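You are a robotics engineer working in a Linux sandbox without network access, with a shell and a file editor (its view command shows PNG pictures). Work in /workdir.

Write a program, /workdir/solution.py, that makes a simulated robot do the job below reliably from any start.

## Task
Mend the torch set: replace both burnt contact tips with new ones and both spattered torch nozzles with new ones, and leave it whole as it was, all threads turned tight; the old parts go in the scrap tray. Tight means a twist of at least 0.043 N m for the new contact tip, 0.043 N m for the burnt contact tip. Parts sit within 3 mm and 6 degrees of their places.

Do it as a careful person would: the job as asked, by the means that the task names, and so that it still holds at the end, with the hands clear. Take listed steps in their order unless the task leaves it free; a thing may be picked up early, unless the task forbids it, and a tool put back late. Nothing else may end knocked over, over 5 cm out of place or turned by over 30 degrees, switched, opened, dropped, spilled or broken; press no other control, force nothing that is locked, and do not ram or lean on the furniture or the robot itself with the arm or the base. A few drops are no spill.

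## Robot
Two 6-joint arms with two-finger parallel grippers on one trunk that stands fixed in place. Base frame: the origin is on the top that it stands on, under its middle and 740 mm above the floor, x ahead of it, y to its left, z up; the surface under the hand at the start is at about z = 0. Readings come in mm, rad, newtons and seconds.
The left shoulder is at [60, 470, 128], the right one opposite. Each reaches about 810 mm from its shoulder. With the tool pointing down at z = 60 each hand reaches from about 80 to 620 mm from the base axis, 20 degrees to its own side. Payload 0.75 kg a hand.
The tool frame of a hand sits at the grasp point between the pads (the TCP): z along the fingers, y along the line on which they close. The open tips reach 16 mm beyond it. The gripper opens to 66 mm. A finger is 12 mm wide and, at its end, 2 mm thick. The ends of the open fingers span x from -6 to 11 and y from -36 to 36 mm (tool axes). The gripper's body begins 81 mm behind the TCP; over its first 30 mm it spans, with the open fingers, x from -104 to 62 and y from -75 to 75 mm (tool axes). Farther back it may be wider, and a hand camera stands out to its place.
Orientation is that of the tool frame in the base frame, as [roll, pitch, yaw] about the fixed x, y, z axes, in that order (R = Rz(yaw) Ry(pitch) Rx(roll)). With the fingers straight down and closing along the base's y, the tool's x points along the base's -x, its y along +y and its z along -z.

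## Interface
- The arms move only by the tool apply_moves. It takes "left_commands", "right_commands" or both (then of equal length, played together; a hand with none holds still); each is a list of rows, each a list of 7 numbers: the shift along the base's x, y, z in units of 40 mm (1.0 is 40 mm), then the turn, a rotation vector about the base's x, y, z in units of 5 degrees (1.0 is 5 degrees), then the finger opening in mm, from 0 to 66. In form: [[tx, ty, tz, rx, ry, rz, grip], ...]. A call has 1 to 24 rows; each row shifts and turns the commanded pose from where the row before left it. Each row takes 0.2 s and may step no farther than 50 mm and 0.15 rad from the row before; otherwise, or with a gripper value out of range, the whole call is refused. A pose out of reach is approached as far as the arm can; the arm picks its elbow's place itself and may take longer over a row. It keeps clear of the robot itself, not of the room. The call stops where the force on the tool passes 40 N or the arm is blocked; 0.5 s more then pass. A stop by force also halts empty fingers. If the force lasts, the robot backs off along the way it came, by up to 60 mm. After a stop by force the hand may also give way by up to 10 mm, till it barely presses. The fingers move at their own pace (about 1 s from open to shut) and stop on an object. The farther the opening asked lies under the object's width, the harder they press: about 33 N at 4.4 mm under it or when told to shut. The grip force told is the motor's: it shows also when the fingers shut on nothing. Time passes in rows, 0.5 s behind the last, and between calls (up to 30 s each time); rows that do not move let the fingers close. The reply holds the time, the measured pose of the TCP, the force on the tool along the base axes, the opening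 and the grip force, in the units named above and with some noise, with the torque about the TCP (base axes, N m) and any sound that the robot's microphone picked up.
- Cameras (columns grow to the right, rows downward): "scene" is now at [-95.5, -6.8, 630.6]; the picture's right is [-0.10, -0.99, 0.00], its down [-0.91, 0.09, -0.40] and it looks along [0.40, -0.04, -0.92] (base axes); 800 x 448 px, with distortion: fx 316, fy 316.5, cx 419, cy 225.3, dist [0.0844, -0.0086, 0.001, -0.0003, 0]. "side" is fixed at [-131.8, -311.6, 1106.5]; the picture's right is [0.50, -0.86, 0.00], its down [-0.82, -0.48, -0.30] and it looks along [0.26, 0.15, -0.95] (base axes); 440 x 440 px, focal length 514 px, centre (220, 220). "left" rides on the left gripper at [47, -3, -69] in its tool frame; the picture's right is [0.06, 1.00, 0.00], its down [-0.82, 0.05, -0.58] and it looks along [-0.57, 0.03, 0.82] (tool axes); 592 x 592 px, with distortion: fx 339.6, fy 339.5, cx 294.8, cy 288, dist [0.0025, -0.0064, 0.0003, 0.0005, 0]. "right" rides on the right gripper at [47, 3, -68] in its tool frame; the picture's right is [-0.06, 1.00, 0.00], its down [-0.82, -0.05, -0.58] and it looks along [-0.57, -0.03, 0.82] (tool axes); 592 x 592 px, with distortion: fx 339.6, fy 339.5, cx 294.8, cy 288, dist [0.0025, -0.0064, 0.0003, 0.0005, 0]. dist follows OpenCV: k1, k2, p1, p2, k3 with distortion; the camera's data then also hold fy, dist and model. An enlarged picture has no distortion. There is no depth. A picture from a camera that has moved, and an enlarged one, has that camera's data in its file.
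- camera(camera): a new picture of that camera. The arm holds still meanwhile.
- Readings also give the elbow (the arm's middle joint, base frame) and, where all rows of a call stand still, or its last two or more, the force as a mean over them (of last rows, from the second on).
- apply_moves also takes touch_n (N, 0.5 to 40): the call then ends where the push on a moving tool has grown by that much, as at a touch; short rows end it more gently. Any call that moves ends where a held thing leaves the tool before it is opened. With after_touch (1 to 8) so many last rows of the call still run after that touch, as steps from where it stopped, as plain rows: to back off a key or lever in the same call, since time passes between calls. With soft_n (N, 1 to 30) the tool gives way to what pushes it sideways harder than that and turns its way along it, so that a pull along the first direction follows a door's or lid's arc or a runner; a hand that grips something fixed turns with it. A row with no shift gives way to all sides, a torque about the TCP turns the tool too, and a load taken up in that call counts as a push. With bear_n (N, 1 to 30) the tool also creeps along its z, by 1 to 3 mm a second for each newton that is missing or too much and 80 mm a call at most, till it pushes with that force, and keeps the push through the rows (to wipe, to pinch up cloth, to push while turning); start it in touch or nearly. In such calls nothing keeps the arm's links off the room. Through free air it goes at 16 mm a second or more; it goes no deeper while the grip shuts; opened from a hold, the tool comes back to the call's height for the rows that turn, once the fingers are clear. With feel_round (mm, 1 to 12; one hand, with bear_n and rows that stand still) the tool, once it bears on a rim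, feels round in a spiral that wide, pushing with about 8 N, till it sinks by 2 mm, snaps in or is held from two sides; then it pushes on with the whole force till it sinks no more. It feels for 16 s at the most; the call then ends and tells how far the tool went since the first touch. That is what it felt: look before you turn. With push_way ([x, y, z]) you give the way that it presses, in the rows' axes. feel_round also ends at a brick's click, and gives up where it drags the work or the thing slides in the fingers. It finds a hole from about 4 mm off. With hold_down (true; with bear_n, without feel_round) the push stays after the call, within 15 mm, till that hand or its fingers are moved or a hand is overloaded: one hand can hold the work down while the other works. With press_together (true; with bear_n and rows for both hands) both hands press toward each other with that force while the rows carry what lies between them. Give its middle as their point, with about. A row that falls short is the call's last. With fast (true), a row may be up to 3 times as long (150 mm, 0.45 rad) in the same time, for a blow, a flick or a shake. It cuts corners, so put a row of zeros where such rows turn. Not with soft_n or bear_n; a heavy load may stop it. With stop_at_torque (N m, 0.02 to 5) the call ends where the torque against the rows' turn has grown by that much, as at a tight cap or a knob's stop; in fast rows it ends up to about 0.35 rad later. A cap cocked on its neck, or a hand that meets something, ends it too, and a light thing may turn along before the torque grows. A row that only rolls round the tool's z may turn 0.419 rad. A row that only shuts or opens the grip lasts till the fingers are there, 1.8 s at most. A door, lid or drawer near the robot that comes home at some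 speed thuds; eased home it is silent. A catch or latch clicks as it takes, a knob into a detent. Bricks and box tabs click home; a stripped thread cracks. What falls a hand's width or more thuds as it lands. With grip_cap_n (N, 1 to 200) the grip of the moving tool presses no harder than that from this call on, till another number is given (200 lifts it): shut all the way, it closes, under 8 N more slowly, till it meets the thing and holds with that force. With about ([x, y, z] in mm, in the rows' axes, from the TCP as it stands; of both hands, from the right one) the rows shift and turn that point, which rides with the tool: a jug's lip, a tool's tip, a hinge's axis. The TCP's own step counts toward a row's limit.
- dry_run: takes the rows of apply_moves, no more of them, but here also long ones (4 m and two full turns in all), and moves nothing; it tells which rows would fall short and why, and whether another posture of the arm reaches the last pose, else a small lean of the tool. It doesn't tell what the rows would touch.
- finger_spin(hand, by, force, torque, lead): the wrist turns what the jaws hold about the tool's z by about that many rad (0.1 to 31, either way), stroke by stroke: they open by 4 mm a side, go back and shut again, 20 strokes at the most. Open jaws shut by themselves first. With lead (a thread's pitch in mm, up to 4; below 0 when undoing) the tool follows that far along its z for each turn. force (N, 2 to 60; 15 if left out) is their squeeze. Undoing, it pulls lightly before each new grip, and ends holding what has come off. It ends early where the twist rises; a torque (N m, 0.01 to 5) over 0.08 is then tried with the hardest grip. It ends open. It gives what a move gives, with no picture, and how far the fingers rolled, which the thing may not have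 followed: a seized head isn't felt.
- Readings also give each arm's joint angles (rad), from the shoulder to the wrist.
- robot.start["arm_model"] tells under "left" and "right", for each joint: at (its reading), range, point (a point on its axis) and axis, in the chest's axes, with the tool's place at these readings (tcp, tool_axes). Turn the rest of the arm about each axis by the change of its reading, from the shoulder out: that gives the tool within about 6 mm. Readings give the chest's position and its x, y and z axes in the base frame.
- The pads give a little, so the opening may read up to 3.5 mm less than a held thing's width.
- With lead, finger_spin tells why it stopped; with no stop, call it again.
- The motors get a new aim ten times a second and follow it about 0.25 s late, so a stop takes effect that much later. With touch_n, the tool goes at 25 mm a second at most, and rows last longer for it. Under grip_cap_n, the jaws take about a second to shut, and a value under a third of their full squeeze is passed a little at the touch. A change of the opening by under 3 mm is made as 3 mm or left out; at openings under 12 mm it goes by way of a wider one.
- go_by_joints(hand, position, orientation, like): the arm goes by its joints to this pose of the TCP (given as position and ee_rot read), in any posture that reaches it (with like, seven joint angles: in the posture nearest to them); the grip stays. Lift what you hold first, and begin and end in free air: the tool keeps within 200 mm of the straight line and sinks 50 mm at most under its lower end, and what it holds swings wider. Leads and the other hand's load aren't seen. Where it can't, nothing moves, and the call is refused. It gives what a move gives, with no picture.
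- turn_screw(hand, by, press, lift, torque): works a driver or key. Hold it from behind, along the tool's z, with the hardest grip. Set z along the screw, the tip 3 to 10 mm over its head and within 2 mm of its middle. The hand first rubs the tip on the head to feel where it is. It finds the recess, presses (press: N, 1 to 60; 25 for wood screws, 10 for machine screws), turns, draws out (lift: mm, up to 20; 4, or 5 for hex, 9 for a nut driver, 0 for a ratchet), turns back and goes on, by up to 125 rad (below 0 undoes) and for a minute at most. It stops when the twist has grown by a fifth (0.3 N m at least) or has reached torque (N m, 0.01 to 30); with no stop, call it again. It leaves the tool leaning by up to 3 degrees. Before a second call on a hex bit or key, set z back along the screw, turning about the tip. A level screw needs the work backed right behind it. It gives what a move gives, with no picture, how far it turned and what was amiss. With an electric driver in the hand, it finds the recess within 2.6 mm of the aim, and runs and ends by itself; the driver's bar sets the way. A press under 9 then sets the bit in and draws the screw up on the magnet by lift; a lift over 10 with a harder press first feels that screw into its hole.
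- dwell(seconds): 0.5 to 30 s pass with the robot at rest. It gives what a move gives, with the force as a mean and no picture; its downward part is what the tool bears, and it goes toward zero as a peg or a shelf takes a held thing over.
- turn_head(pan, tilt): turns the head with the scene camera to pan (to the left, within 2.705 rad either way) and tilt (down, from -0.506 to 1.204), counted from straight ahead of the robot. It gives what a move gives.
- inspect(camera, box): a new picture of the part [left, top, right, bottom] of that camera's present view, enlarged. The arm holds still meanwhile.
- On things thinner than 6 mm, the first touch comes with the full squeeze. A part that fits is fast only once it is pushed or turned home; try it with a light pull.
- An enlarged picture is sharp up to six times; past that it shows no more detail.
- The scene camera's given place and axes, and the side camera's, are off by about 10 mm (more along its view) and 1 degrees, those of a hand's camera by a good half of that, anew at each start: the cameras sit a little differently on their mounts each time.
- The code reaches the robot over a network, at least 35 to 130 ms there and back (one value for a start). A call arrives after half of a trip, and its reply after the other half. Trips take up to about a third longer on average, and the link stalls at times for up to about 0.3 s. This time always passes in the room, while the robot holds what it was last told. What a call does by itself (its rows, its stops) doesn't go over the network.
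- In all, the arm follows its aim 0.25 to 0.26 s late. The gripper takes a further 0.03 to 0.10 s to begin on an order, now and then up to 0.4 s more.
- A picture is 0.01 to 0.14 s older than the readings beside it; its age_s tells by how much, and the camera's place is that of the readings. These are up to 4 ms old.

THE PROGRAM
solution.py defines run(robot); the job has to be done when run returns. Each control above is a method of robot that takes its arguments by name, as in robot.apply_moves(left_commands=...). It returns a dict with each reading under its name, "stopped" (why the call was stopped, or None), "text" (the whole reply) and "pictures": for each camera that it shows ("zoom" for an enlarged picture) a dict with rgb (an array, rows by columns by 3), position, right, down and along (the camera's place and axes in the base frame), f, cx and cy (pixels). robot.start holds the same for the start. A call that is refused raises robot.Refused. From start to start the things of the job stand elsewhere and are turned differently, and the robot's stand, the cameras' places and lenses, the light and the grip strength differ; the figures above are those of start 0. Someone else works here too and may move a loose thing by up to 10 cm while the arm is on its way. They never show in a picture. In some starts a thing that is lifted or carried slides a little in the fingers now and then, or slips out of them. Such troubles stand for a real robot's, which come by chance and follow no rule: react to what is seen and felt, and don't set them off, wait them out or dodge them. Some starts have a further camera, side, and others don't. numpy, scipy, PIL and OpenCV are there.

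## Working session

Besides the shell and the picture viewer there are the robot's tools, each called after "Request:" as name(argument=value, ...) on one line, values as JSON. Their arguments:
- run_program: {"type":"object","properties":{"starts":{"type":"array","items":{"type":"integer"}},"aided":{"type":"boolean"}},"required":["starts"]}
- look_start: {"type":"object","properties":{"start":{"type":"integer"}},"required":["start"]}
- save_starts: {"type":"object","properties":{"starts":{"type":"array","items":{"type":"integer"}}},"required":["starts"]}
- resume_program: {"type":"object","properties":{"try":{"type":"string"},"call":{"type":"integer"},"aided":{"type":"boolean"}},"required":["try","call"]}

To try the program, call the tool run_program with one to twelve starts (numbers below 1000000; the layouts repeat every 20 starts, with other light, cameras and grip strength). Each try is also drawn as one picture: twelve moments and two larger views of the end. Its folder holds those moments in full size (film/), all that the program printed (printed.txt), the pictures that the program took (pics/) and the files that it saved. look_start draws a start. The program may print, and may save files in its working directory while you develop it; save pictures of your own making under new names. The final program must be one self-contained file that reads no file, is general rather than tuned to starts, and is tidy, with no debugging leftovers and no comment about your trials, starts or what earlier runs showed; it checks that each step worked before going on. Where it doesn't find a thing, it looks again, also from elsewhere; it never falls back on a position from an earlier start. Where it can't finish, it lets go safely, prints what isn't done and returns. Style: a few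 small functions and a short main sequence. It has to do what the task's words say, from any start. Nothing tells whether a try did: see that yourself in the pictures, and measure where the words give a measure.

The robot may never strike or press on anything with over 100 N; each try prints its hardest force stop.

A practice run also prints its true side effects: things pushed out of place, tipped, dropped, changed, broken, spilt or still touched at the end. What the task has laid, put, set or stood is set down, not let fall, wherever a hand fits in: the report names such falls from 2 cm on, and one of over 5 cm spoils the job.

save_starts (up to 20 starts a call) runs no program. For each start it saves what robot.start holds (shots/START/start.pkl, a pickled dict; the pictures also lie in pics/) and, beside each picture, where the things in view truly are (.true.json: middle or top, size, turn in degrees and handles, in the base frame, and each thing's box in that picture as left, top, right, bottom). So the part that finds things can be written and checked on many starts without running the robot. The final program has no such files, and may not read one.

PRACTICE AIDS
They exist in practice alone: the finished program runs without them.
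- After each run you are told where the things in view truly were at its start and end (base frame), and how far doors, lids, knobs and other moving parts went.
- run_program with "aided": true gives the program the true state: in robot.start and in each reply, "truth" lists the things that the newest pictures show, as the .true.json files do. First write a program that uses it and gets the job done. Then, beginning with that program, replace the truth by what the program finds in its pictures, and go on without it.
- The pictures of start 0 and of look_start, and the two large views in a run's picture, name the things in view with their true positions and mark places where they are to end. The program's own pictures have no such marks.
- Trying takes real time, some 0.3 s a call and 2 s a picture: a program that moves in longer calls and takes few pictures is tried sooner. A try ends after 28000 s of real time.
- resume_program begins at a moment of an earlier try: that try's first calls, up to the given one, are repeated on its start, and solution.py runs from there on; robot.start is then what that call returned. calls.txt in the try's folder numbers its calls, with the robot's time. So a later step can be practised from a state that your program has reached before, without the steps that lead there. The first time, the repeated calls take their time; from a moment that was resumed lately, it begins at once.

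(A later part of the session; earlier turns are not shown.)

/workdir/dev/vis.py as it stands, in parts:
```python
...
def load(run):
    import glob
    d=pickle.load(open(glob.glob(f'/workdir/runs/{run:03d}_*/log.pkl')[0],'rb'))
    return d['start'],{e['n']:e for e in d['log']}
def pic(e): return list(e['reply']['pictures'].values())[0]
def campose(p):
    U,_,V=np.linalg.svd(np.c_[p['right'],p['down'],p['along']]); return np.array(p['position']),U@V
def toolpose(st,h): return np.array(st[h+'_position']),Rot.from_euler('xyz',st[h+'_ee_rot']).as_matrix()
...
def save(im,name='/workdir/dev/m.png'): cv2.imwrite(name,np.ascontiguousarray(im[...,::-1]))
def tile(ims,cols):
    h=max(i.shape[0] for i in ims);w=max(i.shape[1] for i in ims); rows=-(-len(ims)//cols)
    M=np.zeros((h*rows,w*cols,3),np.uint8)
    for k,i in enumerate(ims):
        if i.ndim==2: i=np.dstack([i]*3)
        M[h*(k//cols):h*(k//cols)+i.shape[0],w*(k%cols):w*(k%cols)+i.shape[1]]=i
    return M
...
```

```bash
cd /workdir/dev; cat > p1_shapes.py <<'E'
"""Mends the torch set.

The old nozzles are pulled off and the old contact tips unscrewed, and all go into the scrap tray.
Each new part is picked from the table, turned upright, lined up over its neck in the pictures of
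the free hand and the head, and then screwed or pushed home from above.

Poses are 4 x 4 matrices in mm. The torch fixture is the reference for the cameras and the arms.
"""
from collections import namedtuple
from itertools import product

import cv2
import numpy as np
from numpy.linalg import inv, norm
from scipy.ndimage import gaussian_filter1d
from scipy.optimize import least_squares
from scipy.spatial.transform import Rotation


class Trouble(Exception):
    """A step did not work out."""


# ---------------------------------------------------------------- poses

def pose(p=(0, 0, 0), R=np.eye(3)):
    T = np.zeros(np.broadcast_shapes(np.shape(p)[:-1], np.shape(R)[:-2]) + (4, 4))
    T[..., :3, :3], T[..., :3, 3], T[..., 3, 3] = R, p, 1
    return T


def shift(x=0, y=0, z=0):
    return pose((x, y, z))


def twist(v):
    """The pose for a shift v[:3] and a rotation vector v[3:]."""
    v = np.asarray(v, float)
    R = Rotation.from_rotvec(v[..., 3:].reshape(-1, 3)).as_matrix()
    return pose(v[..., :3], R.reshape(v.shape[:-1] + (3, 3)))


def untwist(T):
    return np.r_[T[:3, 3], Rotation.from_matrix(T[:3, :3]).as_rotvec()]


def turn(axis, radians):
    return twist(np.multiply.outer(radians, np.eye(6)[3 + 'xyz'.index(axis)]))


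def turned(axis, degrees):
    return turn(axis, np.radians(degrees))


def moved(T, points):
    return points @ np.swapaxes(T[..., :3, :3], -1, -2) + T[..., None, :3, 3]


def line(start, end, count):
    """count poses on the straight way from start to end, start left out."""
    return start @ twist(np.outer(np.arange(1, count + 1) / count, untwist(inv(start) @ end)))


def apart(a, b):
    return norm(a[:3, 3] - b[:3, 3])


def along(T):
    """The pose with T's place and z axis whose x axis is level."""
    x, y, z = T[:3, 2]
    return pose(T[:3, 3]) @ turn('z', np.arctan2(x, -y)) @ turn('x', np.arccos(np.clip(z, -1, 1)))


def aimed(azimuth, pitch):
    """A tool that points to azimuth, pitch degrees below level, with its camera on top."""
    return turned('z', azimuth) @ turned('y', 90 + pitch) @ turned('z', 180)


# ---------------------------------------------------------------- shapes
# A body, for finding a thing in pictures, is a list of (convex point cloud, tint).
# A solid, for keeping clear of it, is a rounded box: (pose, half sizes, radius).

TEAL, DARK, BRASS, COPPER, YELLOW, WHITE, OTHER = range(1, 8)


def lathe(*profile):
    a = np.linspace(0, 2 * np.pi, 48, endpoint=False)
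    return np.vstack([np.c_[r * np.cos(a), r * np.sin(a), 0 * a + z] for r, z in profile])


def cuboid(low, high, step=16):
    axes = [np.linspace(a, b, int((b - a) / step) + 2) for a, b in zip(low, high)]
    grid = np.stack(np.meshgrid(*axes), -1).reshape(-1, 3)
    return grid[(np.isclose(grid, low) | np.isclose(grid, high)).any(1)]


def placed(T, body):
    return [(moved(T, cloud), tint) for cloud, tint in body]


def block(T, low, high):
    return T @ pose(np.add(low, high) / 2), np.subtract(high, low) / 2, 0


def rod(start, end, radius):
    way = np.subtract(end, start)
    T = along(pose(np.add(start, end) / 2, np.outer(way / norm(way), (0, 0, 1))))
    return T, np.array([0, 0, norm(way) / 2]), radius


def distance(solid, points):
    T, half, radius = solid
    d = abs((points - T[:3, 3]) @ T[:3, :3]) - half
    return np.min(norm(np.maximum(d, 0), axis=-1) + np.minimum(d.max(-1), 0)) - radius


def summit(solid):
    T, half, radius = solid
    return T[2, 3] + abs(T[2, :3]) @ half + radius


def finger(opening, *sections):
    """Corner points of both fingers from sections (z, lowest x, highest x, inner y, outer y)."""
    return [np.array([(x, side * (opening / 2 + y), z) for z, *ends in sections
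                      for x in ends[:2] for y in ends[2:]]) for side in (-1, 1)]


FINGER_END = (16.3, -1.4, 8.6, -0.1, 1.6)
FINGER_MIDDLE = (-30, -18.2, 17.7, 4.65, 22.2)
FINGER_ROOT = (-55, -27, 30, 5, 30)
FINGER_SECTIONS = [*np.linspace(FINGER_END, FINGER_MIDDLE, 12), *np.linspace(FINGER_MIDDLE, FINGER_ROOT, 4)]
HAND_BLOCKS = [((-27, -75, -110), (30, 75, -81)), ((30, -12, -102), (64, 12, -70)),
               ((-112, -23, -148), (-27, 23, -100)), ((-35, -35, -215), (35, 35, -110))]
HAND_POINTS = np.vstack([cuboid(*corners) for corners in HAND_BLOCKS])

# A part's pose is at its middle with z toward the nose. On a neck, its middle is at the height
# `entry` as it starts to go on, at `loose` when it rests there, and at `home` when it is fast.
Kind = namedtuple('Kind', 'name length radius new old entry loose home')
Part = namedtuple('Part', 'kind body pose')
STUB = lathe((2.9, -16), (3.7, -12.8), (3.7, -8))
BARREL = lathe((5, -8), (5, 10), (3, 16))
SHELL = lathe((12, -30), (12.5, -29.5), (12.5, 13.7), (10.05, 30))
TIP = Kind('contact tip', 32, 5, [(STUB, COPPER), (BARREL, COPPER)], [(STUB, COPPER), (BARREL, DARK)], 157, 153, 149)
NOZZLE = Kind('nozzle', 60, 12.5, [(SHELL, COPPER)], [(SHELL, DARK)], 195, 144, 135)

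PLATE = ((-39, -128.8, 0), (48.7, 128.8, 11))
CLAMP = ((2.5, -19.4, 11), (47.3, 19.4, 39.5))
NECK = [(lathe((11.5, 94.3), (11.5, 105)), DARK), (lathe((8.85, 105), (8.85, 121.8), (7.9, 122.8)), BRASS),
        (lathe((6.7, 122.8), (6.7, 140.5), (6.2, 141)), BRASS)]
TRAY = ((-95, -95, 0), (95, 95, 30))
TRAY_FLOOR = 4
HOLDER = ((-60, -50, 0), (60, 50, 14))
ROBOT_SOLIDS = [rod((0, 0, -20), (0, 0, 28), 50), rod((-5, 0, 60), (-170, 0, 640), 30),
                *(rod((60, y, 0), (60, y, 110), 68) for y in (-470, 470)),
                *(rod((60, y, -90), (60, y, -80), 130) for y in (-470, 470))]


def part_solid(part):
    return part.pose, np.array([0, 0, part.kind.length / 2 - part.kind.radius / 2]), part.kind.radius


def part_points(part):
    radius, end = part.kind.radius, part.kind.length / 2
    return moved(part.pose, lathe(*((radius, z) for z in np.linspace(-end, end, 5)))[::6])


E
cat > p2_see.py <<'E'
# ---------------------------------------------------------------- seeing

def stated_pose(picture):
    axes = np.c_[picture['right'], picture['down'], picture['along']]
    return pose(picture['position'], Rotation.from_matrix(axes).as_matrix())


def tint_maps(rgb):
    """For each tint, how much each pixel belongs to it (0 to 1). The green mat sets the white balance."""
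    r, g, b = np.moveaxis(cv2.GaussianBlur(rgb, (0, 0), 0.8), 2, 0)
    light = r + g + b + 30
    red, blue = (r - g) / light, (b - g) / light
    mat = (red < -0.025) & (blue < -0.02) & (light > 200)
    if mat.mean() > 0.1:
        red, blue = red - np.median(red[mat]) - 0.045, blue - np.median(blue[mat]) - 0.04
    scores = {TEAL: np.minimum(blue - red - 0.032, light / 2000 - 0.04) / 0.025,
              DARK: np.log(215 / light) / 0.4,
              BRASS: (red - blue - 0.065) / 0.035,
              COPPER: np.minimum(red - 0.025, red + blue + 0.04) / 0.02,
              YELLOW: np.minimum(-blue - 0.1, -red - blue - 0.045) / 0.02,
              WHITE: np.minimum(red + 0.025, light / 5000 - 0.075) / 0.012}
    return {tint: 0.5 + 0.5 * np.tanh(score) for tint, score in scores.items()}


def sample(image, uv):
    uv = np.clip(uv, -1e4, 1e4).astype(np.float32)
    return cv2.remap(image, uv[..., 0], uv[..., 1], cv2.INTER_LINEAR)


class View:
    """An undistorted picture from the camera pose T. cover holds convex clouds that hide what is behind them."""

    def __init__(self, picture, T, cover=()):
        self.T, self.cover = T, list(cover)
        self.f = np.array([picture['f'], picture.get('fy', picture['f'])])
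        self.centre = np.array([picture['cx'], picture['cy']])
        self.rgb = np.asarray(picture['rgb'], np.float32)
        if 'dist' in picture:
            lens = np.vstack([np.c_[np.diag(self.f), self.centre], (0, 0, 1)])
            self.rgb = cv2.undistort(self.rgb, lens, np.array(picture['dist'], float))
        self.tints = tint_maps(self.rgb)

    def project(self, points):
        q = (points - self.T[:3, 3]) @ self.T[:3, :3]
        return q[..., :2] / np.maximum(q[..., 2:], 1) * self.f + self.centre

    def on_table(self, uv):
        way = np.c_[(uv - self.centre) / self.f, np.ones(len(uv))] @ self.T[:3, :3].T
        return self.T[:3, 3] - way * self.T[2, 3] / np.minimum(way[:, 2:], -0.05)

    def paint(self, body):
        """A picture of the body's tints and the cover, and the corners of each piece's outline."""
        label, rims = np.zeros(self.rgb.shape[:2], np.uint8), []
        for cloud, tint in body + [(cloud, OTHER) for cloud in self.cover]:
            cloud = cloud[(cloud - self.T[:3, 3]) @ self.T[:3, 2] > 8]
            if len(cloud) > 2:
                rim = cloud[cv2.convexHull(self.project(cloud).astype(np.float32), returnPoints=False)[:, 0]]
                cv2.fillConvexPoly(label, np.int32(self.project(rim) * 16), tint, shift=4)
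                rims.append((rim, tint))
        return label, rims


def outline(view, body, T, spacing=4):
    """Points (in the body's frame) on the visible outline of a body at T, their picture normals and tints."""
    label, rims = view.paint(placed(T, body))
    found = [np.zeros((0, 6))]
    for rim, tint in rims:
        if tint != OTHER:
            ahead = np.roll(rim, -1, 0)
            edge = view.project(ahead) - view.project(rim)
            length = norm(edge, axis=1)
            end = np.cumsum(length)
            walked = np.arange(spacing / 2, end[-1], spacing)
            k = np.searchsorted(end, walked)
            back = ((end[k] - walked) / length[k])[:, None]
            normals = edge[k, ::-1] * (1, -1) / length[k, None]
            found.append(np.c_[rim[k] * back + ahead[k] * (1 - back), normals, 0 * k + tint])
    found = np.vstack(found)
    uv = view.project(found[:, :3])
    shown = ((uv > 6) & (uv < np.array(label.shape[::-1]) - 7)).all(1)
    found, uv = found[shown], uv[shown]
    inner, outer = (label[tuple(np.int32(uv + d * found[:, 3:5] + 0.5).T[::-1])] for d in (-2.5, 2.5))
    found = found[(inner == found[:, 5]) & (outer != inner) & (outer != OTHER)]
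    return moved(inv(T), found[:, :3]), found[:, 3:5], found[:, 5].astype(int)


def tint_at(maps, uv, tints):
    values = np.zeros(uv.shape[:2], np.float32)
    for tint in np.unique(tints):
        values[tints == tint] = sample(maps[tint], uv[tints == tint])
    return values


def search(view, body, T, sigma):
    """A coarse twist of T that lays the body's outline on the picture, by sampling ever more narrowly."""
    rng, mean, spread = np.random.default_rng(0), np.zeros(6), 1.5 * np.diag(sigma) ** 2
    for _ in range(7):
        points, normals, tints = outline(view, body, T @ twist(mean), 7)
        if len(points) < 8:
            break
        trials = rng.multivariate_normal(mean, spread, 500)
        uv = np.swapaxes(view.project(moved(T @ twist(trials), points)), 0, 1)
        blur = float(np.clip(0.35 * np.median(uv.std(1)), 1.5, 12))
        soft = {tint: cv2.GaussianBlur(view.tints[tint], (0, 0), blur) for tint in np.unique(tints)}
        step = normals[:, None] * blur
        score = (tint_at(soft, uv - step, tints) - tint_at(soft, uv + step, tints)).mean(0)
        best = trials[np.argsort(0.002 * ((trials / sigma) ** 2).sum(1) - score)[:20]]
        mean, spread = best.mean(0), 0.85 * np.cov(best.T) + 0.15 * spread
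    return mean


def edges(view, uv, normals, tints, reach):
    """How many pixels along each normal the tint ends, and how clearly (0 to 1)."""
    t = np.arange(-reach - 4, reach + 4.1, 0.5)
    lines = uv[:, None] + t[:, None] * normals[:, None]
    drop = -9 * gaussian_filter1d(tint_at(view.tints, lines, tints), 3, axis=1, order=1)
    k = (drop * np.exp(-0.5 * (t / reach) ** 2))[:, 8:-8].argmax(1) + 8
    contrast = norm(gaussian_filter1d(sample(view.rgb, lines), 2, axis=1, order=1), axis=2)
    weight = contrast ** 3 * np.exp(-0.5 * ((t - t[k, None]) / 2) ** 2) + 1e-9
    return weight @ t / weight.sum(1), np.clip(2 * drop[np.arange(len(k)), k] - 0.3, 0, 1)


def fit(views, body, T, sigma, coarse=True):
    """The pose near T (sigma: mm and degrees, in T's axes) at which the body's outline fits the views,
    and the share of the outline that was found there."""
    sigma = np.r_[sigma[:3], np.radians(sigma[3:])] + 1e-4
    v = search(views[0], body, T, sigma) if coarse else np.zeros(6)
    for reach in (14, 10, 7, 5, 3, 3):
        rows = [np.zeros((0, 8))]
        for view in views:
            points, normals, tints = outline(view, body, T @ twist(v))
            if len(points):
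                uv = view.project(moved(T @ twist(v + np.vstack([np.zeros(6), np.diag(sigma) / 100])), points))
                slopes = 100 * ((uv[1:] - uv[0]) * normals).sum(2).T
                rows.append(np.column_stack([slopes, *edges(view, uv[0], normals, tints, reach)]))
        rows = np.vstack(rows)
        if len(rows) < 20:
            return T, 0
        slopes, miss, strength, step = rows[:, :6], rows[:, 6], rows[:, 7], np.zeros(6)
        for scale in reach * np.array([1, 0.6, 0.4, 0.3, 0.3]):
            weighted = slopes.T * strength / (scale + (miss - slopes @ step) ** 2 / scale) ** 2
            step = np.linalg.solve(weighted @ slopes + np.eye(6), weighted @ miss - v / sigma)
        v = v + step * sigma
    return T @ twist(v), np.mean((strength > 0.3) & (abs(miss - slopes @ step) < 1.5))


def fit_either_way(views, body, T, sigma, axis='y'):
    return max((fit(views, body, T @ turned(axis, angle), sigma) for angle in (0, 180)), key=lambda found: found[1])


def patches(view, tint, size, height, least):
    """Level poses (x lengthwise) of rectangles of one tint at a height over the table, the clearest first."""
    cell = max(1.5, size[1] / 20)
    grid = np.stack(np.meshgrid(np.arange(-120, 520, cell), np.arange(-560, 560, cell), [height]), -1)[:, :, 0]
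    plan = sample(view.tints[tint] * (view.paint([])[0] == 0), view.project(grid))
    half, border = np.array(size) / 2, max(4, size[1] / 6)
    span = np.arange(-(count := int((norm(half) + border) / cell)), count + 1) * cell
    offsets = np.stack(np.meshgrid(span, span), -1)
    headings, scores = range(0, 180, 10), []
    for heading in headings:
        beyond = (abs(offsets @ turned('z', heading)[:2, :2]) - half).max(-1)
        inside, around = beyond < 0, (beyond >= 0) & (beyond < border)
        scores.append(cv2.filter2D(plan, -1, np.float32(inside / inside.sum() - 0.8 * around / around.sum())))
    best, which = np.max(scores, 0), np.argmax(scores, 0)
    while best.max() > least:
        peak = np.unravel_index(best.argmax(), best.shape)
        T = pose(grid[peak]) @ turned('z', headings[which[peak]])
        yield T
        best[(abs((grid - grid[peak]) @ T[:3, :2]) < 1.7 * half).all(-1)] = 0


def find_leaflet(view):
    """The pose of the leaflet's foot (x away from the robot) and the half width that it may span, or None."""
    count, label, stats, _ = cv2.connectedComponentsWithStats(np.uint8(view.tints[WHITE] > 0.5))
    feet = []
    for k in np.flatnonzero(stats[1:, cv2.CC_STAT_AREA] > 300) + 1:
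        rim = view.on_table(cv2.convexHull(np.argwhere(label == k)[:, ::-1].astype(np.int32))[:, 0])
        rim = cv2.approxPolyDP(rim[:, :2].astype(np.float32), 8, True)[:, 0]
        for a, b in zip(rim, np.roll(rim, -1, 0)):
            middle, (dx, dy) = (a + b) / 2, (b - a) * np.sign(b[1] - a[1])
            if abs(dy) > 200 and abs(dx) < dy and 150 < middle[0] < 600 and abs(middle[1]) < 450:
                feet.append((shift(*middle) @ turn('z', np.arctan2(-dx, dy)), max(215, 425 - norm(b - a) / 2)))
    return min(feet, key=lambda foot: foot[0][0, 3], default=None)


E
cat > build.sh <<'E'
cd /workdir/dev; cat p[1-9]_*.py > main.py
E
sh build.sh; cat > t11.py <<'E'
from vis import *
import json,glob,time
from main import *
ims=[]
for s in range(20):
    d=pickle.load(open(f'/workdir/shots/{s}/start.pkl','rb')); p=d['pictures']['scene']; v=View(p,stated_pose(p))
    tr=json.load(open(f'/workdir/shots/{s}/pics/000_scene.true.json'))['things']; t0=time.time()
    P=next(patches(v,TEAL,(260,90),10,.3),None); Y=next(patches(v,YELLOW,(190,190),20,.3),None); H=next(patches(v,WHITE,(120,100),14,.3),None); Lf=find_leaflet(v)
    N=list(patches(v,COPPER,(60,25),15,.3)); v.cover=[moved(T,cuboid((-34,-16,-5),(34,16,5))) for T in N if T[0,3]<340]; Tp=list(patches(v,COPPER,(30,9),5,.2))
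    f=lambda T:None if T is None else (int(T[0,3]),int(T[1,3]),int(round(np.degrees(np.arctan2(T[1,0],T[0,0])))))
    print(s,f(P),f(Y),f(H),Lf and (f(Lf[0]),int(Lf[1])),len(N),len(Tp),round(time.time()-t0,1))
    im=v.rgb.astype(np.uint8)
    def wire(c,col): cv2.polylines(im,[cv2.convexHull(np.int32(v.project(c)))],True,col,1)
    for T,sz,col in [(P,(260,90),(255,0,0)),(Y,(190,190),(255,0,0)),(H,(120,100),(255,0,0))]+[(T,(70,35),(255,0,255)) for T in N]+[(T,(40,20),(0,255,255)) for T in Tp]:
        if T is not None: wire(moved(T,cuboid((-sz[0]/2,-sz[1]/2,0),(sz[0]/2,sz[1]/2,.1))),col)
    if Lf: wire(moved(Lf[0],cuboid((0,-Lf[1],0),(1,Lf[1],1))),(0,0,255))
    u=np.int32(v.project(np.array([200,-70,0.]))); ims.append(im[max(0,u[1]-120):u[1]+120,u[0]-170:u[0]+190])
save(tile(ims,4))
E
python3 t11.py
```

```text
0 (141, -65, 90) (22, 209, 10) (90, -315, 90) ((333, 14, 10), 219) 8 28 0.9
1 (195, -60, 90) (184, 228, 90) (135, -325, 90) ((332, 52, 3), 215) 8 26 0.8
2 (199, -60, 90) (108, 200, 20) (140, -325, 90) ((379, -9, 7), 215) 8 34 0.9
3 (186, -15, 90) (108, 247, 10) (135, -265, 90) ((324, 77, 0), 222) 9 29 0.9
4 (150, -65, 90) (108, 209, 30) (95, -325, 90) ((287, -164, -6), 215) 9 30 1.0
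5 (163, -65, 90) (155, 266, 20) (120, -335, 90) ((362, 38, 14), 215) 10 39 1.0
6 (132, -56, 90) (117, 247, 10) (75, -315, 90) ((309, -109, 7), 215) 8 33 1.0
7 (217, -2, 90) (165, 266, 10) (165, -305, 0) ((402, 94, -21), 215) 6 22 0.8
8 (204, -51, 90) (184, 247, 30) (155, -315, 90) ((384, -86, 9), 215) 9 22 0.9
9 (204, 2, 90) (174, 266, 10) (155, -250, 90) ((350, -67, -13), 221) 11 29 0.9
10 (195, 38, 90) (117, 266, 30) (150, -220, 90) ((344, -22, 1), 215) 10 28 0.9
11 (190, -11, 90) (231, 304, 70) (145, -275, 90) ((335, -36, -15), 215) 8 26 0.8
12 (177, 11, 90) (108, 247, 30) (130, -245, 90) ((303, -33, 7), 219) 13 36 0.9
13 (190, -2, 90) (231, 295, 60) (140, -265, 90) ((407, -31, -1), 215) 7 19 0.8
14 (145, -56, 90) (155, 276, 20) (85, -315, 90) ((324, 20, 7), 215) 8 42 1.0
15 (204, -6, 90) (117, 257, 80) (150, -265, 90) ((285, -17, 5), 215) 10 39 0.9
16 (168, -47, 90) (41, 266, 10) (120, -310, 90) ((330, -176, 15), 215) 8 44 0.9
17 (159, -56, 90) (146, 238, 50) (105, -315, 90) ((341, 62, -9), 215) 8 28 0.9
18 (204, -2, 90) (127, 247, 30) (150, -255, 90) ((357, -51, -10), 217) 8 22 0.8
19 (136, -47, 90) (98, 266, 10) (90, -310, 90) ((270, 46, -8), 215) 8 35 0.9
```

View /workdir/dev/m.png

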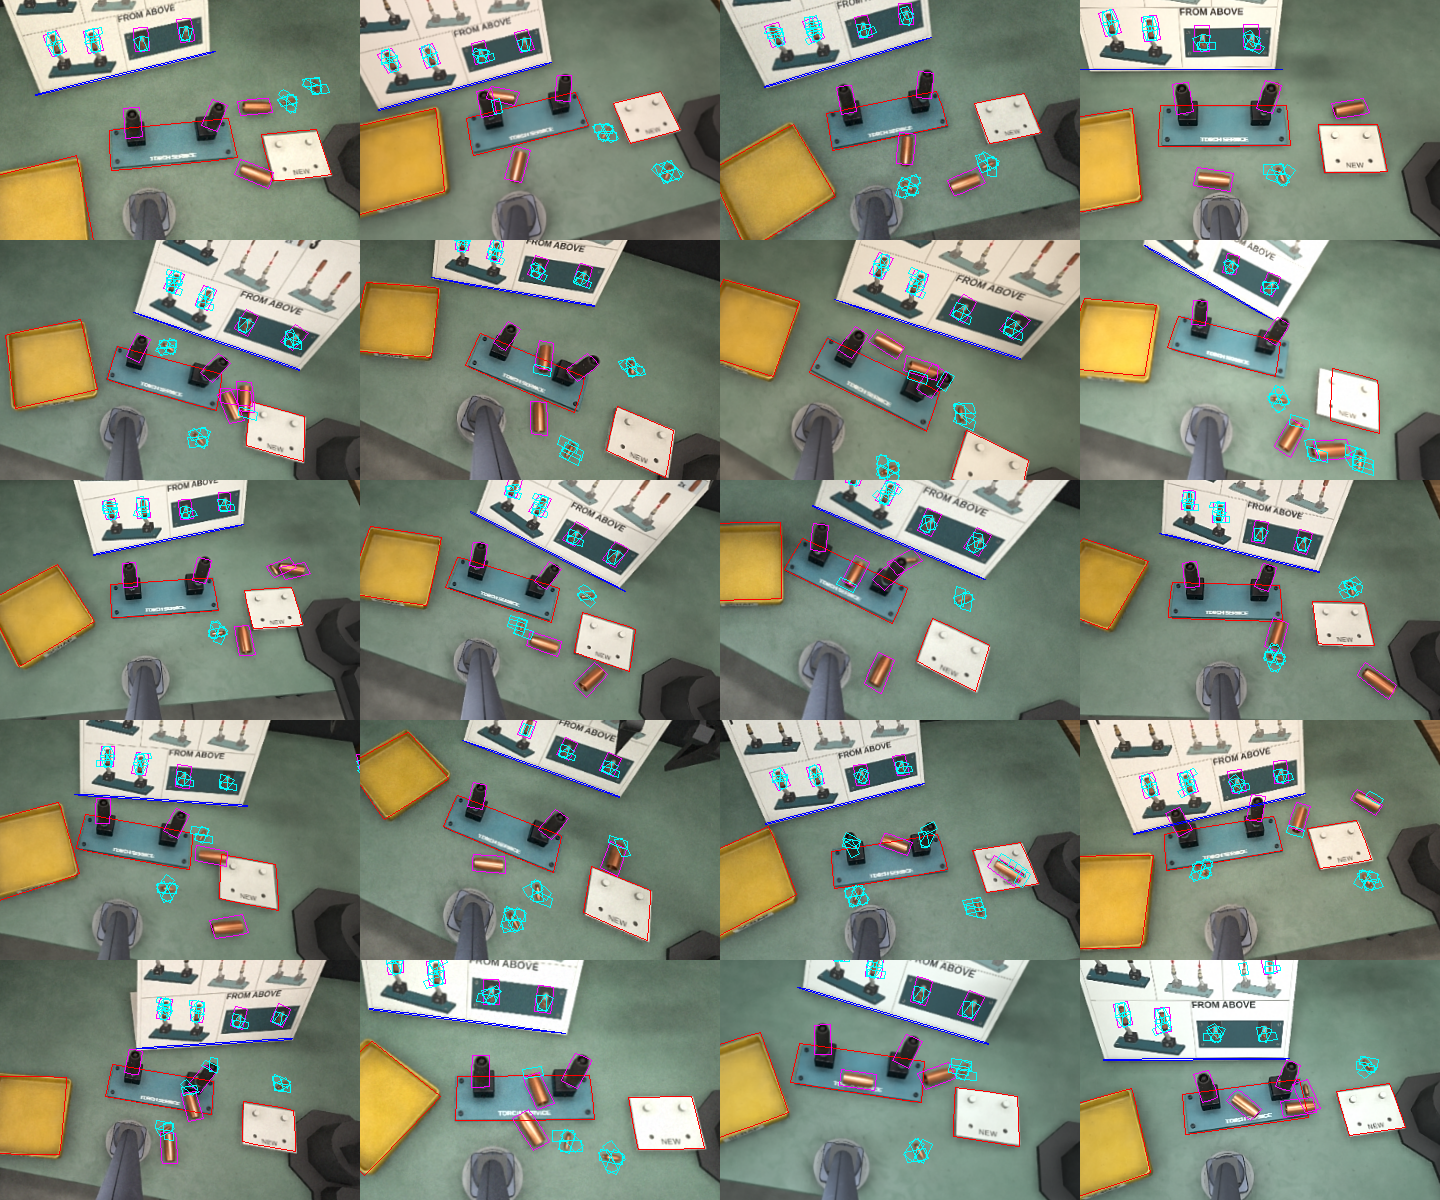

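```bash
cd /workdir; ls; ls dev; cat dev/build.sh; cat dev/p1_shapes.py
```

```text
dev
pics
runs
shots
solution.py
start0
__pycache__
ba.py
ba2.py
ba3.py
ba4.py
ba5.py
ba6.py
build.sh
draw.py
edge.py
kin.py
lib.py
list.py
m.png
m0.png
m1.png
m2.png
m3.png
main.py
mont.py
p1_shapes.py
p2_see.py
plot.py
rec.pkl
see.py
t1.py
t10.py
t11.py
t2.py
t3.py
t4.py
t5.py
t6.py
t7.py
t8.py
t9.py
vis.py
cd /workdir/dev; cat p[1-9]_*.py > main.py
"""Mends the torch set.

The old nozzles are pulled off and the old contact tips unscrewed, and all go into the scrap tray.
Each new part is picked from the table, turned upright, lined up over its neck in the pictures of
the free hand and the head, and then screwed or pushed home from above.

Poses are 4 x 4 matrices in mm. The torch fixture is the reference for the cameras and the arms.
"""
from collections import namedtuple
from itertools import product

import cv2
import numpy as np
from numpy.linalg import inv, norm
from scipy.ndimage import gaussian_filter1d
from scipy.optimize import least_squares
from scipy.spatial.transform import Rotation


class Trouble(Exception):
    """A step did not work out."""


# ---------------------------------------------------------------- poses

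def pose(p=(0, 0, 0), R=np.eye(3)):
    T = np.zeros(np.broadcast_shapes(np.shape(p)[:-1], np.shape(R)[:-2]) + (4, 4))
    T[..., :3, :3], T[..., :3, 3], T[..., 3, 3] = R, p, 1
    return T


def shift(x=0, y=0, z=0):
    return pose((x, y, z))


def twist(v):
    """The pose for a shift v[:3] and a rotation vector v[3:]."""
    v = np.asarray(v, float)
    R = Rotation.from_rotvec(v[..., 3:].reshape(-1, 3)).as_matrix()
    return pose(v[..., :3], R.reshape(v.shape[:-1] + (3, 3)))


def untwist(T):
    return np.r_[T[:3, 3], Rotation.from_matrix(T[:3, :3]).as_rotvec()]


def turn(axis, radians):
    return twist(np.multiply.outer(radians, np.eye(6)[3 + 'xyz'.index(axis)]))


def turned(axis, degrees):
    return turn(axis, np.radians(degrees))


def moved(T, points):
    return points @ np.swapaxes(T[..., :3, :3], -1, -2) + T[..., None, :3, 3]


def line(start, end, count):
    """count poses on the straight way from start to end, start left out."""
    return start @ twist(np.outer(np.arange(1, count + 1) / count, untwist(inv(start) @ end)))


def apart(a, b):
    return norm(a[:3, 3] - b[:3, 3])


def along(T):
    """The pose with T's place and z axis whose x axis is level."""
    x, y, z = T[:3, 2]
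    return pose(T[:3, 3]) @ turn('z', np.arctan2(x, -y)) @ turn('x', np.arccos(np.clip(z, -1, 1)))


def aimed(azimuth, pitch):
    """A tool that points to azimuth, pitch degrees below level, with its camera on top."""
    return turned('z', azimuth) @ turned('y', 90 + pitch) @ turned('z', 180)


# ---------------------------------------------------------------- shapes
# A body, for finding a thing in pictures, is a list of (convex point cloud, tint).
# A solid, for keeping clear of it, is a rounded box: (pose, half sizes, radius).

TEAL, DARK, BRASS, COPPER, YELLOW, WHITE, OTHER = range(1, 8)


def lathe(*profile):
    a = np.linspace(0, 2 * np.pi, 48, endpoint=False)
    return np.vstack([np.c_[r * np.cos(a), r * np.sin(a), 0 * a + z] for r, z in profile])


def cuboid(low, high, step=16):
    axes = [np.linspace(a, b, int((b - a) / step) + 2) for a, b in zip(low, high)]
    grid = np.stack(np.meshgrid(*axes), -1).reshape(-1, 3)
    return grid[(np.isclose(grid, low) | np.isclose(grid, high)).any(1)]


def placed(T, body):
    return [(moved(T, cloud), tint) for cloud, tint in body]


def block(T, low, high):
    return T @ pose(np.add(low, high) / 2), np.subtract(high, low) / 2, 0


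def rod(start, end, radius):
    way = np.subtract(end, start)
    T = along(pose(np.add(start, end) / 2, np.outer(way / norm(way), (0, 0, 1))))
    return T, np.array([0, 0, norm(way) / 2]), radius


def distance(solid, points):
    T, half, radius = solid
    d = abs((points - T[:3, 3]) @ T[:3, :3]) - half
    return np.min(norm(np.maximum(d, 0), axis=-1) + np.minimum(d.max(-1), 0)) - radius


def summit(solid):
    T, half, radius = solid
    return T[2, 3] + abs(T[2, :3]) @ half + radius


def finger(opening, *sections):
    """Corner points of both fingers from sections (z, lowest x, highest x, inner y, outer y)."""
    return [np.array([(x, side * (opening / 2 + y), z) for z, *ends in sections
                      for x in ends[:2] for y in ends[2:]]) for side in (-1, 1)]


FINGER_END = (16.3, -1.4, 8.6, -0.1, 1.6)
FINGER_MIDDLE = (-30, -18.2, 17.7, 4.65, 22.2)
FINGER_ROOT = (-55, -27, 30, 5, 30)
FINGER_SECTIONS = [*np.linspace(FINGER_END, FINGER_MIDDLE, 12), *np.linspace(FINGER_MIDDLE, FINGER_ROOT, 4)]
HAND_BLOCKS = [((-27, -75, -110), (30, 75, -81)), ((30, -12, -102), (64, 12, -70)),
               ((-112, -23, -148), (-27, 23, -100)), ((-35, -35, -215), (35, 35, -110))]
HAND_POINTS = np.vstack([cuboid(*corners) for corners in HAND_BLOCKS])

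# A part's pose is at its middle with z toward the nose. On a neck, its middle is at the height
# `entry` as it starts to go on, at `loose` when it rests there, and at `home` when it is fast.
Kind = namedtuple('Kind', 'name length radius new old entry loose home')
Part = namedtuple('Part', 'kind body pose')
STUB = lathe((2.9, -16), (3.7, -12.8), (3.7, -8))
BARREL = lathe((5, -8), (5, 10), (3, 16))
SHELL = lathe((12, -30), (12.5, -29.5), (12.5, 13.7), (10.05, 30))
TIP = Kind('contact tip', 32, 5, [(STUB, COPPER), (BARREL, COPPER)], [(STUB, COPPER), (BARREL, DARK)], 157, 153, 149)
NOZZLE = Kind('nozzle', 60, 12.5, [(SHELL, COPPER)], [(SHELL, DARK)], 195, 144, 135)

PLATE = ((-39, -128.8, 0), (48.7, 128.8, 11))
CLAMP = ((2.5, -19.4, 11), (47.3, 19.4, 39.5))
NECK = [(lathe((11.5, 94.3), (11.5, 105)), DARK), (lathe((8.85, 105), (8.85, 121.8), (7.9, 122.8)), BRASS),
        (lathe((6.7, 122.8), (6.7, 140.5), (6.2, 141)), BRASS)]
TRAY = ((-95, -95, 0), (95, 95, 30))
TRAY_FLOOR = 4
HOLDER = ((-60, -50, 0), (60, 50, 14))
ROBOT_SOLIDS = [rod((0, 0, -20), (0, 0, 28), 50), rod((-5, 0, 60), (-170, 0, 640), 30),
                *(rod((60, y, 0), (60, y, 110), 68) for y in (-470, 470)),
                *(rod((60, y, -90), (60, y, -80), 130) for y in (-470, 470))]


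def part_solid(part):
    return part.pose, np.array([0, 0, part.kind.length / 2 - part.kind.radius / 2]), part.kind.radius


def part_points(part):
    radius, end = part.kind.radius, part.kind.length / 2
    return moved(part.pose, lathe(*((radius, z) for z in np.linspace(-end, end, 5)))[::6])
```

```bash
cd /workdir; cat dev/p2_see.py; cat dev/kin.py
```

```text
# ---------------------------------------------------------------- seeing

def stated_pose(picture):
    axes = np.c_[picture['right'], picture['down'], picture['along']]
    return pose(picture['position'], Rotation.from_matrix(axes).as_matrix())


def tint_maps(rgb):
    """For each tint, how much each pixel belongs to it (0 to 1). The green mat sets the white balance."""
    r, g, b = np.moveaxis(cv2.GaussianBlur(rgb, (0, 0), 0.8), 2, 0)
    light = r + g + b + 30
    red, blue = (r - g) / light, (b - g) / light
    mat = (red < -0.025) & (blue < -0.02) & (light > 200)
    if mat.mean() > 0.1:
        red, blue = red - np.median(red[mat]) - 0.045, blue - np.median(blue[mat]) - 0.04
    scores = {TEAL: np.minimum(blue - red - 0.032, light / 2000 - 0.04) / 0.025,
              DARK: np.log(215 / light) / 0.4,
              BRASS: (red - blue - 0.065) / 0.035,
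              COPPER: np.minimum(red - 0.025, red + blue + 0.04) / 0.02,
              YELLOW: np.minimum(-blue - 0.1, -red - blue - 0.045) / 0.02,
              WHITE: np.minimum(red + 0.025, light / 5000 - 0.075) / 0.012}
    return {tint: 0.5 + 0.5 * np.tanh(score) for tint, score in scores.items()}


def sample(image, uv):
    uv = np.clip(uv, -1e4, 1e4).astype(np.float32)
    return cv2.remap(image, uv[..., 0], uv[..., 1], cv2.INTER_LINEAR)


class View:
    """An undistorted picture from the camera pose T. cover holds convex clouds that hide what is behind them."""

    def __init__(self, picture, T, cover=()):
        self.T, self.cover = T, list(cover)
        self.f = np.array([picture['f'], picture.get('fy', picture['f'])])
        self.centre = np.array([picture['cx'], picture['cy']])
        self.rgb = np.asarray(picture['rgb'], np.float32)
        if 'dist' in picture:
            lens = np.vstack([np.c_[np.diag(self.f), self.centre], (0, 0, 1)])
            self.rgb = cv2.undistort(self.rgb, lens, np.array(picture['dist'], float))
        self.tints = tint_maps(self.rgb)

    def project(self, points):
        q = (points - self.T[:3, 3]) @ self.T[:3, :3]
        return q[..., :2] / np.maximum(q[..., 2:], 1) * self.f + self.centre

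    def on_table(self, uv):
        way = np.c_[(uv - self.centre) / self.f, np.ones(len(uv))] @ self.T[:3, :3].T
        return self.T[:3, 3] - way * self.T[2, 3] / np.minimum(way[:, 2:], -0.05)

    def paint(self, body):
        """A picture of the body's tints and the cover, and the corners of each piece's outline."""
        label, rims = np.zeros(self.rgb.shape[:2], np.uint8), []
        for cloud, tint in body + [(cloud, OTHER) for cloud in self.cover]:
            cloud = cloud[(cloud - self.T[:3, 3]) @ self.T[:3, 2] > 8]
            if len(cloud) > 2:
                rim = cloud[cv2.convexHull(self.project(cloud).astype(np.float32), returnPoints=False)[:, 0]]
                cv2.fillConvexPoly(label, np.int32(self.project(rim) * 16), tint, shift=4)
                rims.append((rim, tint))
        return label, rims


def outline(view, body, T, spacing=4):
    """Points (in the body's frame) on the visible outline of a body at T, their picture normals and tints."""
    label, rims = view.paint(placed(T, body))
    found = [np.zeros((0, 6))]
    for rim, tint in rims:
        if tint != OTHER:
            ahead = np.roll(rim, -1, 0)
            edge = view.project(ahead) - view.project(rim)
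            length = norm(edge, axis=1)
            end = np.cumsum(length)
            walked = np.arange(spacing / 2, end[-1], spacing)
            k = np.searchsorted(end, walked)
            back = ((end[k] - walked) / length[k])[:, None]
            normals = edge[k, ::-1] * (1, -1) / length[k, None]
            found.append(np.c_[rim[k] * back + ahead[k] * (1 - back), normals, 0 * k + tint])
    found = np.vstack(found)
    uv = view.project(found[:, :3])
    shown = ((uv > 6) & (uv < np.array(label.shape[::-1]) - 7)).all(1)
    found, uv = found[shown], uv[shown]
    inner, outer = (label[tuple(np.int32(uv + d * found[:, 3:5] + 0.5).T[::-1])] for d in (-2.5, 2.5))
    found = found[(inner == found[:, 5]) & (outer != inner) & (outer != OTHER)]
    return moved(inv(T), found[:, :3]), found[:, 3:5], found[:, 5].astype(int)


def tint_at(maps, uv, tints):
    values = np.zeros(uv.shape[:2], np.float32)
    for tint in np.unique(tints):
        values[tints == tint] = sample(maps[tint], uv[tints == tint])
    return values


def search(view, body, T, sigma):
    """A coarse twist of T that lays the body's outline on the picture, by sampling ever more narrowly."""
    rng, mean, spread = np.random.default_rng(0), np.zeros(6), 1.5 * np.diag(sigma) ** 2
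    for _ in range(7):
        points, normals, tints = outline(view, body, T @ twist(mean), 7)
        if len(points) < 8:
            break
        trials = rng.multivariate_normal(mean, spread, 500)
        uv = np.swapaxes(view.project(moved(T @ twist(trials), points)), 0, 1)
        blur = float(np.clip(0.35 * np.median(uv.std(1)), 1.5, 12))
        soft = {tint: cv2.GaussianBlur(view.tints[tint], (0, 0), blur) for tint in np.unique(tints)}
        step = normals[:, None] * blur
        score = (tint_at(soft, uv - step, tints) - tint_at(soft, uv + step, tints)).mean(0)
        best = trials[np.argsort(0.002 * ((trials / sigma) ** 2).sum(1) - score)[:20]]
        mean, spread = best.mean(0), 0.85 * np.cov(best.T) + 0.15 * spread
    return mean


def edges(view, uv, normals, tints, reach):
    """How many pixels along each normal the tint ends, and how clearly (0 to 1)."""
    t = np.arange(-reach - 4, reach + 4.1, 0.5)
    lines = uv[:, None] + t[:, None] * normals[:, None]
    drop = -9 * gaussian_filter1d(tint_at(view.tints, lines, tints), 3, axis=1, order=1)
    k = (drop * np.exp(-0.5 * (t / reach) ** 2))[:, 8:-8].argmax(1) + 8
    contrast = norm(gaussian_filter1d(sample(view.rgb, lines), 2, axis=1, order=1), axis=2)
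    weight = contrast ** 3 * np.exp(-0.5 * ((t - t[k, None]) / 2) ** 2) + 1e-9
    return weight @ t / weight.sum(1), np.clip(2 * drop[np.arange(len(k)), k] - 0.3, 0, 1)


def fit(views, body, T, sigma, coarse=True):
    """The pose near T (sigma: mm and degrees, in T's axes) at which the body's outline fits the views,
    and the share of the outline that was found there."""
    sigma = np.r_[sigma[:3], np.radians(sigma[3:])] + 1e-4
    v = search(views[0], body, T, sigma) if coarse else np.zeros(6)
    for reach in (14, 10, 7, 5, 3, 3):
        rows = [np.zeros((0, 8))]
        for view in views:
            points, normals, tints = outline(view, body, T @ twist(v))
            if len(points):
                uv = view.project(moved(T @ twist(v + np.vstack([np.zeros(6), np.diag(sigma) / 100])), points))
                slopes = 100 * ((uv[1:] - uv[0]) * normals).sum(2).T
                rows.append(np.column_stack([slopes, *edges(view, uv[0], normals, tints, reach)]))
        rows = np.vstack(rows)
        if len(rows) < 20:
            return T, 0
        slopes, miss, strength, step = rows[:, :6], rows[:, 6], rows[:, 7], np.zeros(6)
        for scale in reach * np.array([1, 0.6, 0.4, 0.3, 0.3]):
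            weighted = slopes.T * strength / (scale + (miss - slopes @ step) ** 2 / scale) ** 2
            step = np.linalg.solve(weighted @ slopes + np.eye(6), weighted @ miss - v / sigma)
        v = v + step * sigma
    return T @ twist(v), np.mean((strength > 0.3) & (abs(miss - slopes @ step) < 1.5))


def fit_either_way(views, body, T, sigma, axis='y'):
    return max((fit(views, body, T @ turned(axis, angle), sigma) for angle in (0, 180)), key=lambda found: found[1])


def patches(view, tint, size, height, least):
    """Level poses (x lengthwise) of rectangles of one tint at a height over the table, the clearest first."""
    cell = max(1.5, size[1] / 20)
    grid = np.stack(np.meshgrid(np.arange(-120, 520, cell), np.arange(-560, 560, cell), [height]), -1)[:, :, 0]
    plan = sample(view.tints[tint] * (view.paint([])[0] == 0), view.project(grid))
    half, border = np.array(size) / 2, max(4, size[1] / 6)
    span = np.arange(-(count := int((norm(half) + border) / cell)), count + 1) * cell
    offsets = np.stack(np.meshgrid(span, span), -1)
    headings, scores = range(0, 180, 10), []
    for heading in headings:
        beyond = (abs(offsets @ turned('z', heading)[:2, :2]) - half).max(-1)
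        inside, around = beyond < 0, (beyond >= 0) & (beyond < border)
        scores.append(cv2.filter2D(plan, -1, np.float32(inside / inside.sum() - 0.8 * around / around.sum())))
    best, which = np.max(scores, 0), np.argmax(scores, 0)
    while best.max() > least:
        peak = np.unravel_index(best.argmax(), best.shape)
        T = pose(grid[peak]) @ turned('z', headings[which[peak]])
        yield T
        best[(abs((grid - grid[peak]) @ T[:3, :2]) < 1.7 * half).all(-1)] = 0


def find_leaflet(view):
    """The pose of the leaflet's foot (x away from the robot) and the half width that it may span, or None."""
    count, label, stats, _ = cv2.connectedComponentsWithStats(np.uint8(view.tints[WHITE] > 0.5))
    feet = []
    for k in np.flatnonzero(stats[1:, cv2.CC_STAT_AREA] > 300) + 1:
        rim = view.on_table(cv2.convexHull(np.argwhere(label == k)[:, ::-1].astype(np.int32))[:, 0])
        rim = cv2.approxPolyDP(rim[:, :2].astype(np.float32), 8, True)[:, 0]
        for a, b in zip(rim, np.roll(rim, -1, 0)):
            middle, (dx, dy) = (a + b) / 2, (b - a) * np.sign(b[1] - a[1])
            if abs(dy) > 200 and abs(dx) < dy and 150 < middle[0] < 600 and abs(middle[1]) < 450:
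                feet.append((shift(*middle) @ turn('z', np.arctan2(-dx, dy)), max(215, 425 - norm(b - a) / 2)))
    return min(feet, key=lambda foot: foot[0][0, 3], default=None)


import numpy as np
from scipy.spatial.transform import Rotation as Rot
SIDE={'left':-1,'right':1}
UP,FORE,HAND,KINK=305.85,300.0,199.7,0.1959
TOOL0=np.array([[0,0,1],[0,1,0],[-1,0,0.]])
def rx(a): return Rot.from_rotvec(np.multiply.outer(a,[1,0,0])).as_matrix()
def ry(a): return Rot.from_rotvec(np.multiply.outer(a,[0,1,0])).as_matrix()
def rz(a): return Rot.from_rotvec(np.multiply.outer(a,[0,0,1])).as_matrix()
def shoulder(h): return np.array([60,-470*SIDE[h],128.])
def fk(h,q,full=False):
    s=SIDE[h]; q=np.asarray(q,float)
    A=rz(s*q[...,0]); B=A@ry(q[...,1]+KINK); C=A@ry(q[...,1]+q[...,2]-np.pi/2)
    e=shoulder(h)+UP*B[...,2]; w=e+FORE*C[...,0]
    D=C@rx(s*q[...,3]); E=D@ry(q[...,4]); R=E@rx(s*q[...,5])@TOOL0
    p=w+HAND*R[...,2]
    if full: return p,R,e,w,A,C,D
    return p,R
def ik(h,p,R,flip=1):
    s=SIDE[h]; w=p-HAND*R[...,2]-shoulder(h)
    yaw=np.arctan2(w[...,1],w[...,0]); r=np.hypot(w[...,0],w[...,1]); d=np.linalg.norm(w,axis=-1)
    with np.errstate(invalid='ignore'):
        a=np.arccos((UP**2+d*d-FORE**2)/(2*UP*d)); b=np.arccos((FORE**2+d*d-UP**2)/(2*FORE*d))
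    el=np.arctan2(w[...,2],r); q2=np.pi/2-el-a-KINK; pitch=b-el
    M=np.swapaxes(rz(yaw)@ry(np.nan_to_num(pitch)),-1,-2)@R@TOOL0.T
    q5=flip*np.arccos(np.clip(M[...,0,0],-1,1))
    q4=np.arctan2(flip*M[...,1,0],-flip*M[...,2,0]); q6=np.arctan2(flip*M[...,0,1],flip*M[...,0,2])
    return np.stack([s*yaw,q2,pitch-q2+np.pi/2,s*q4,q5,s*q6],-1)
def joints(st,h): return np.delete(np.array(st[h+'_joint angles'],float),2)
```

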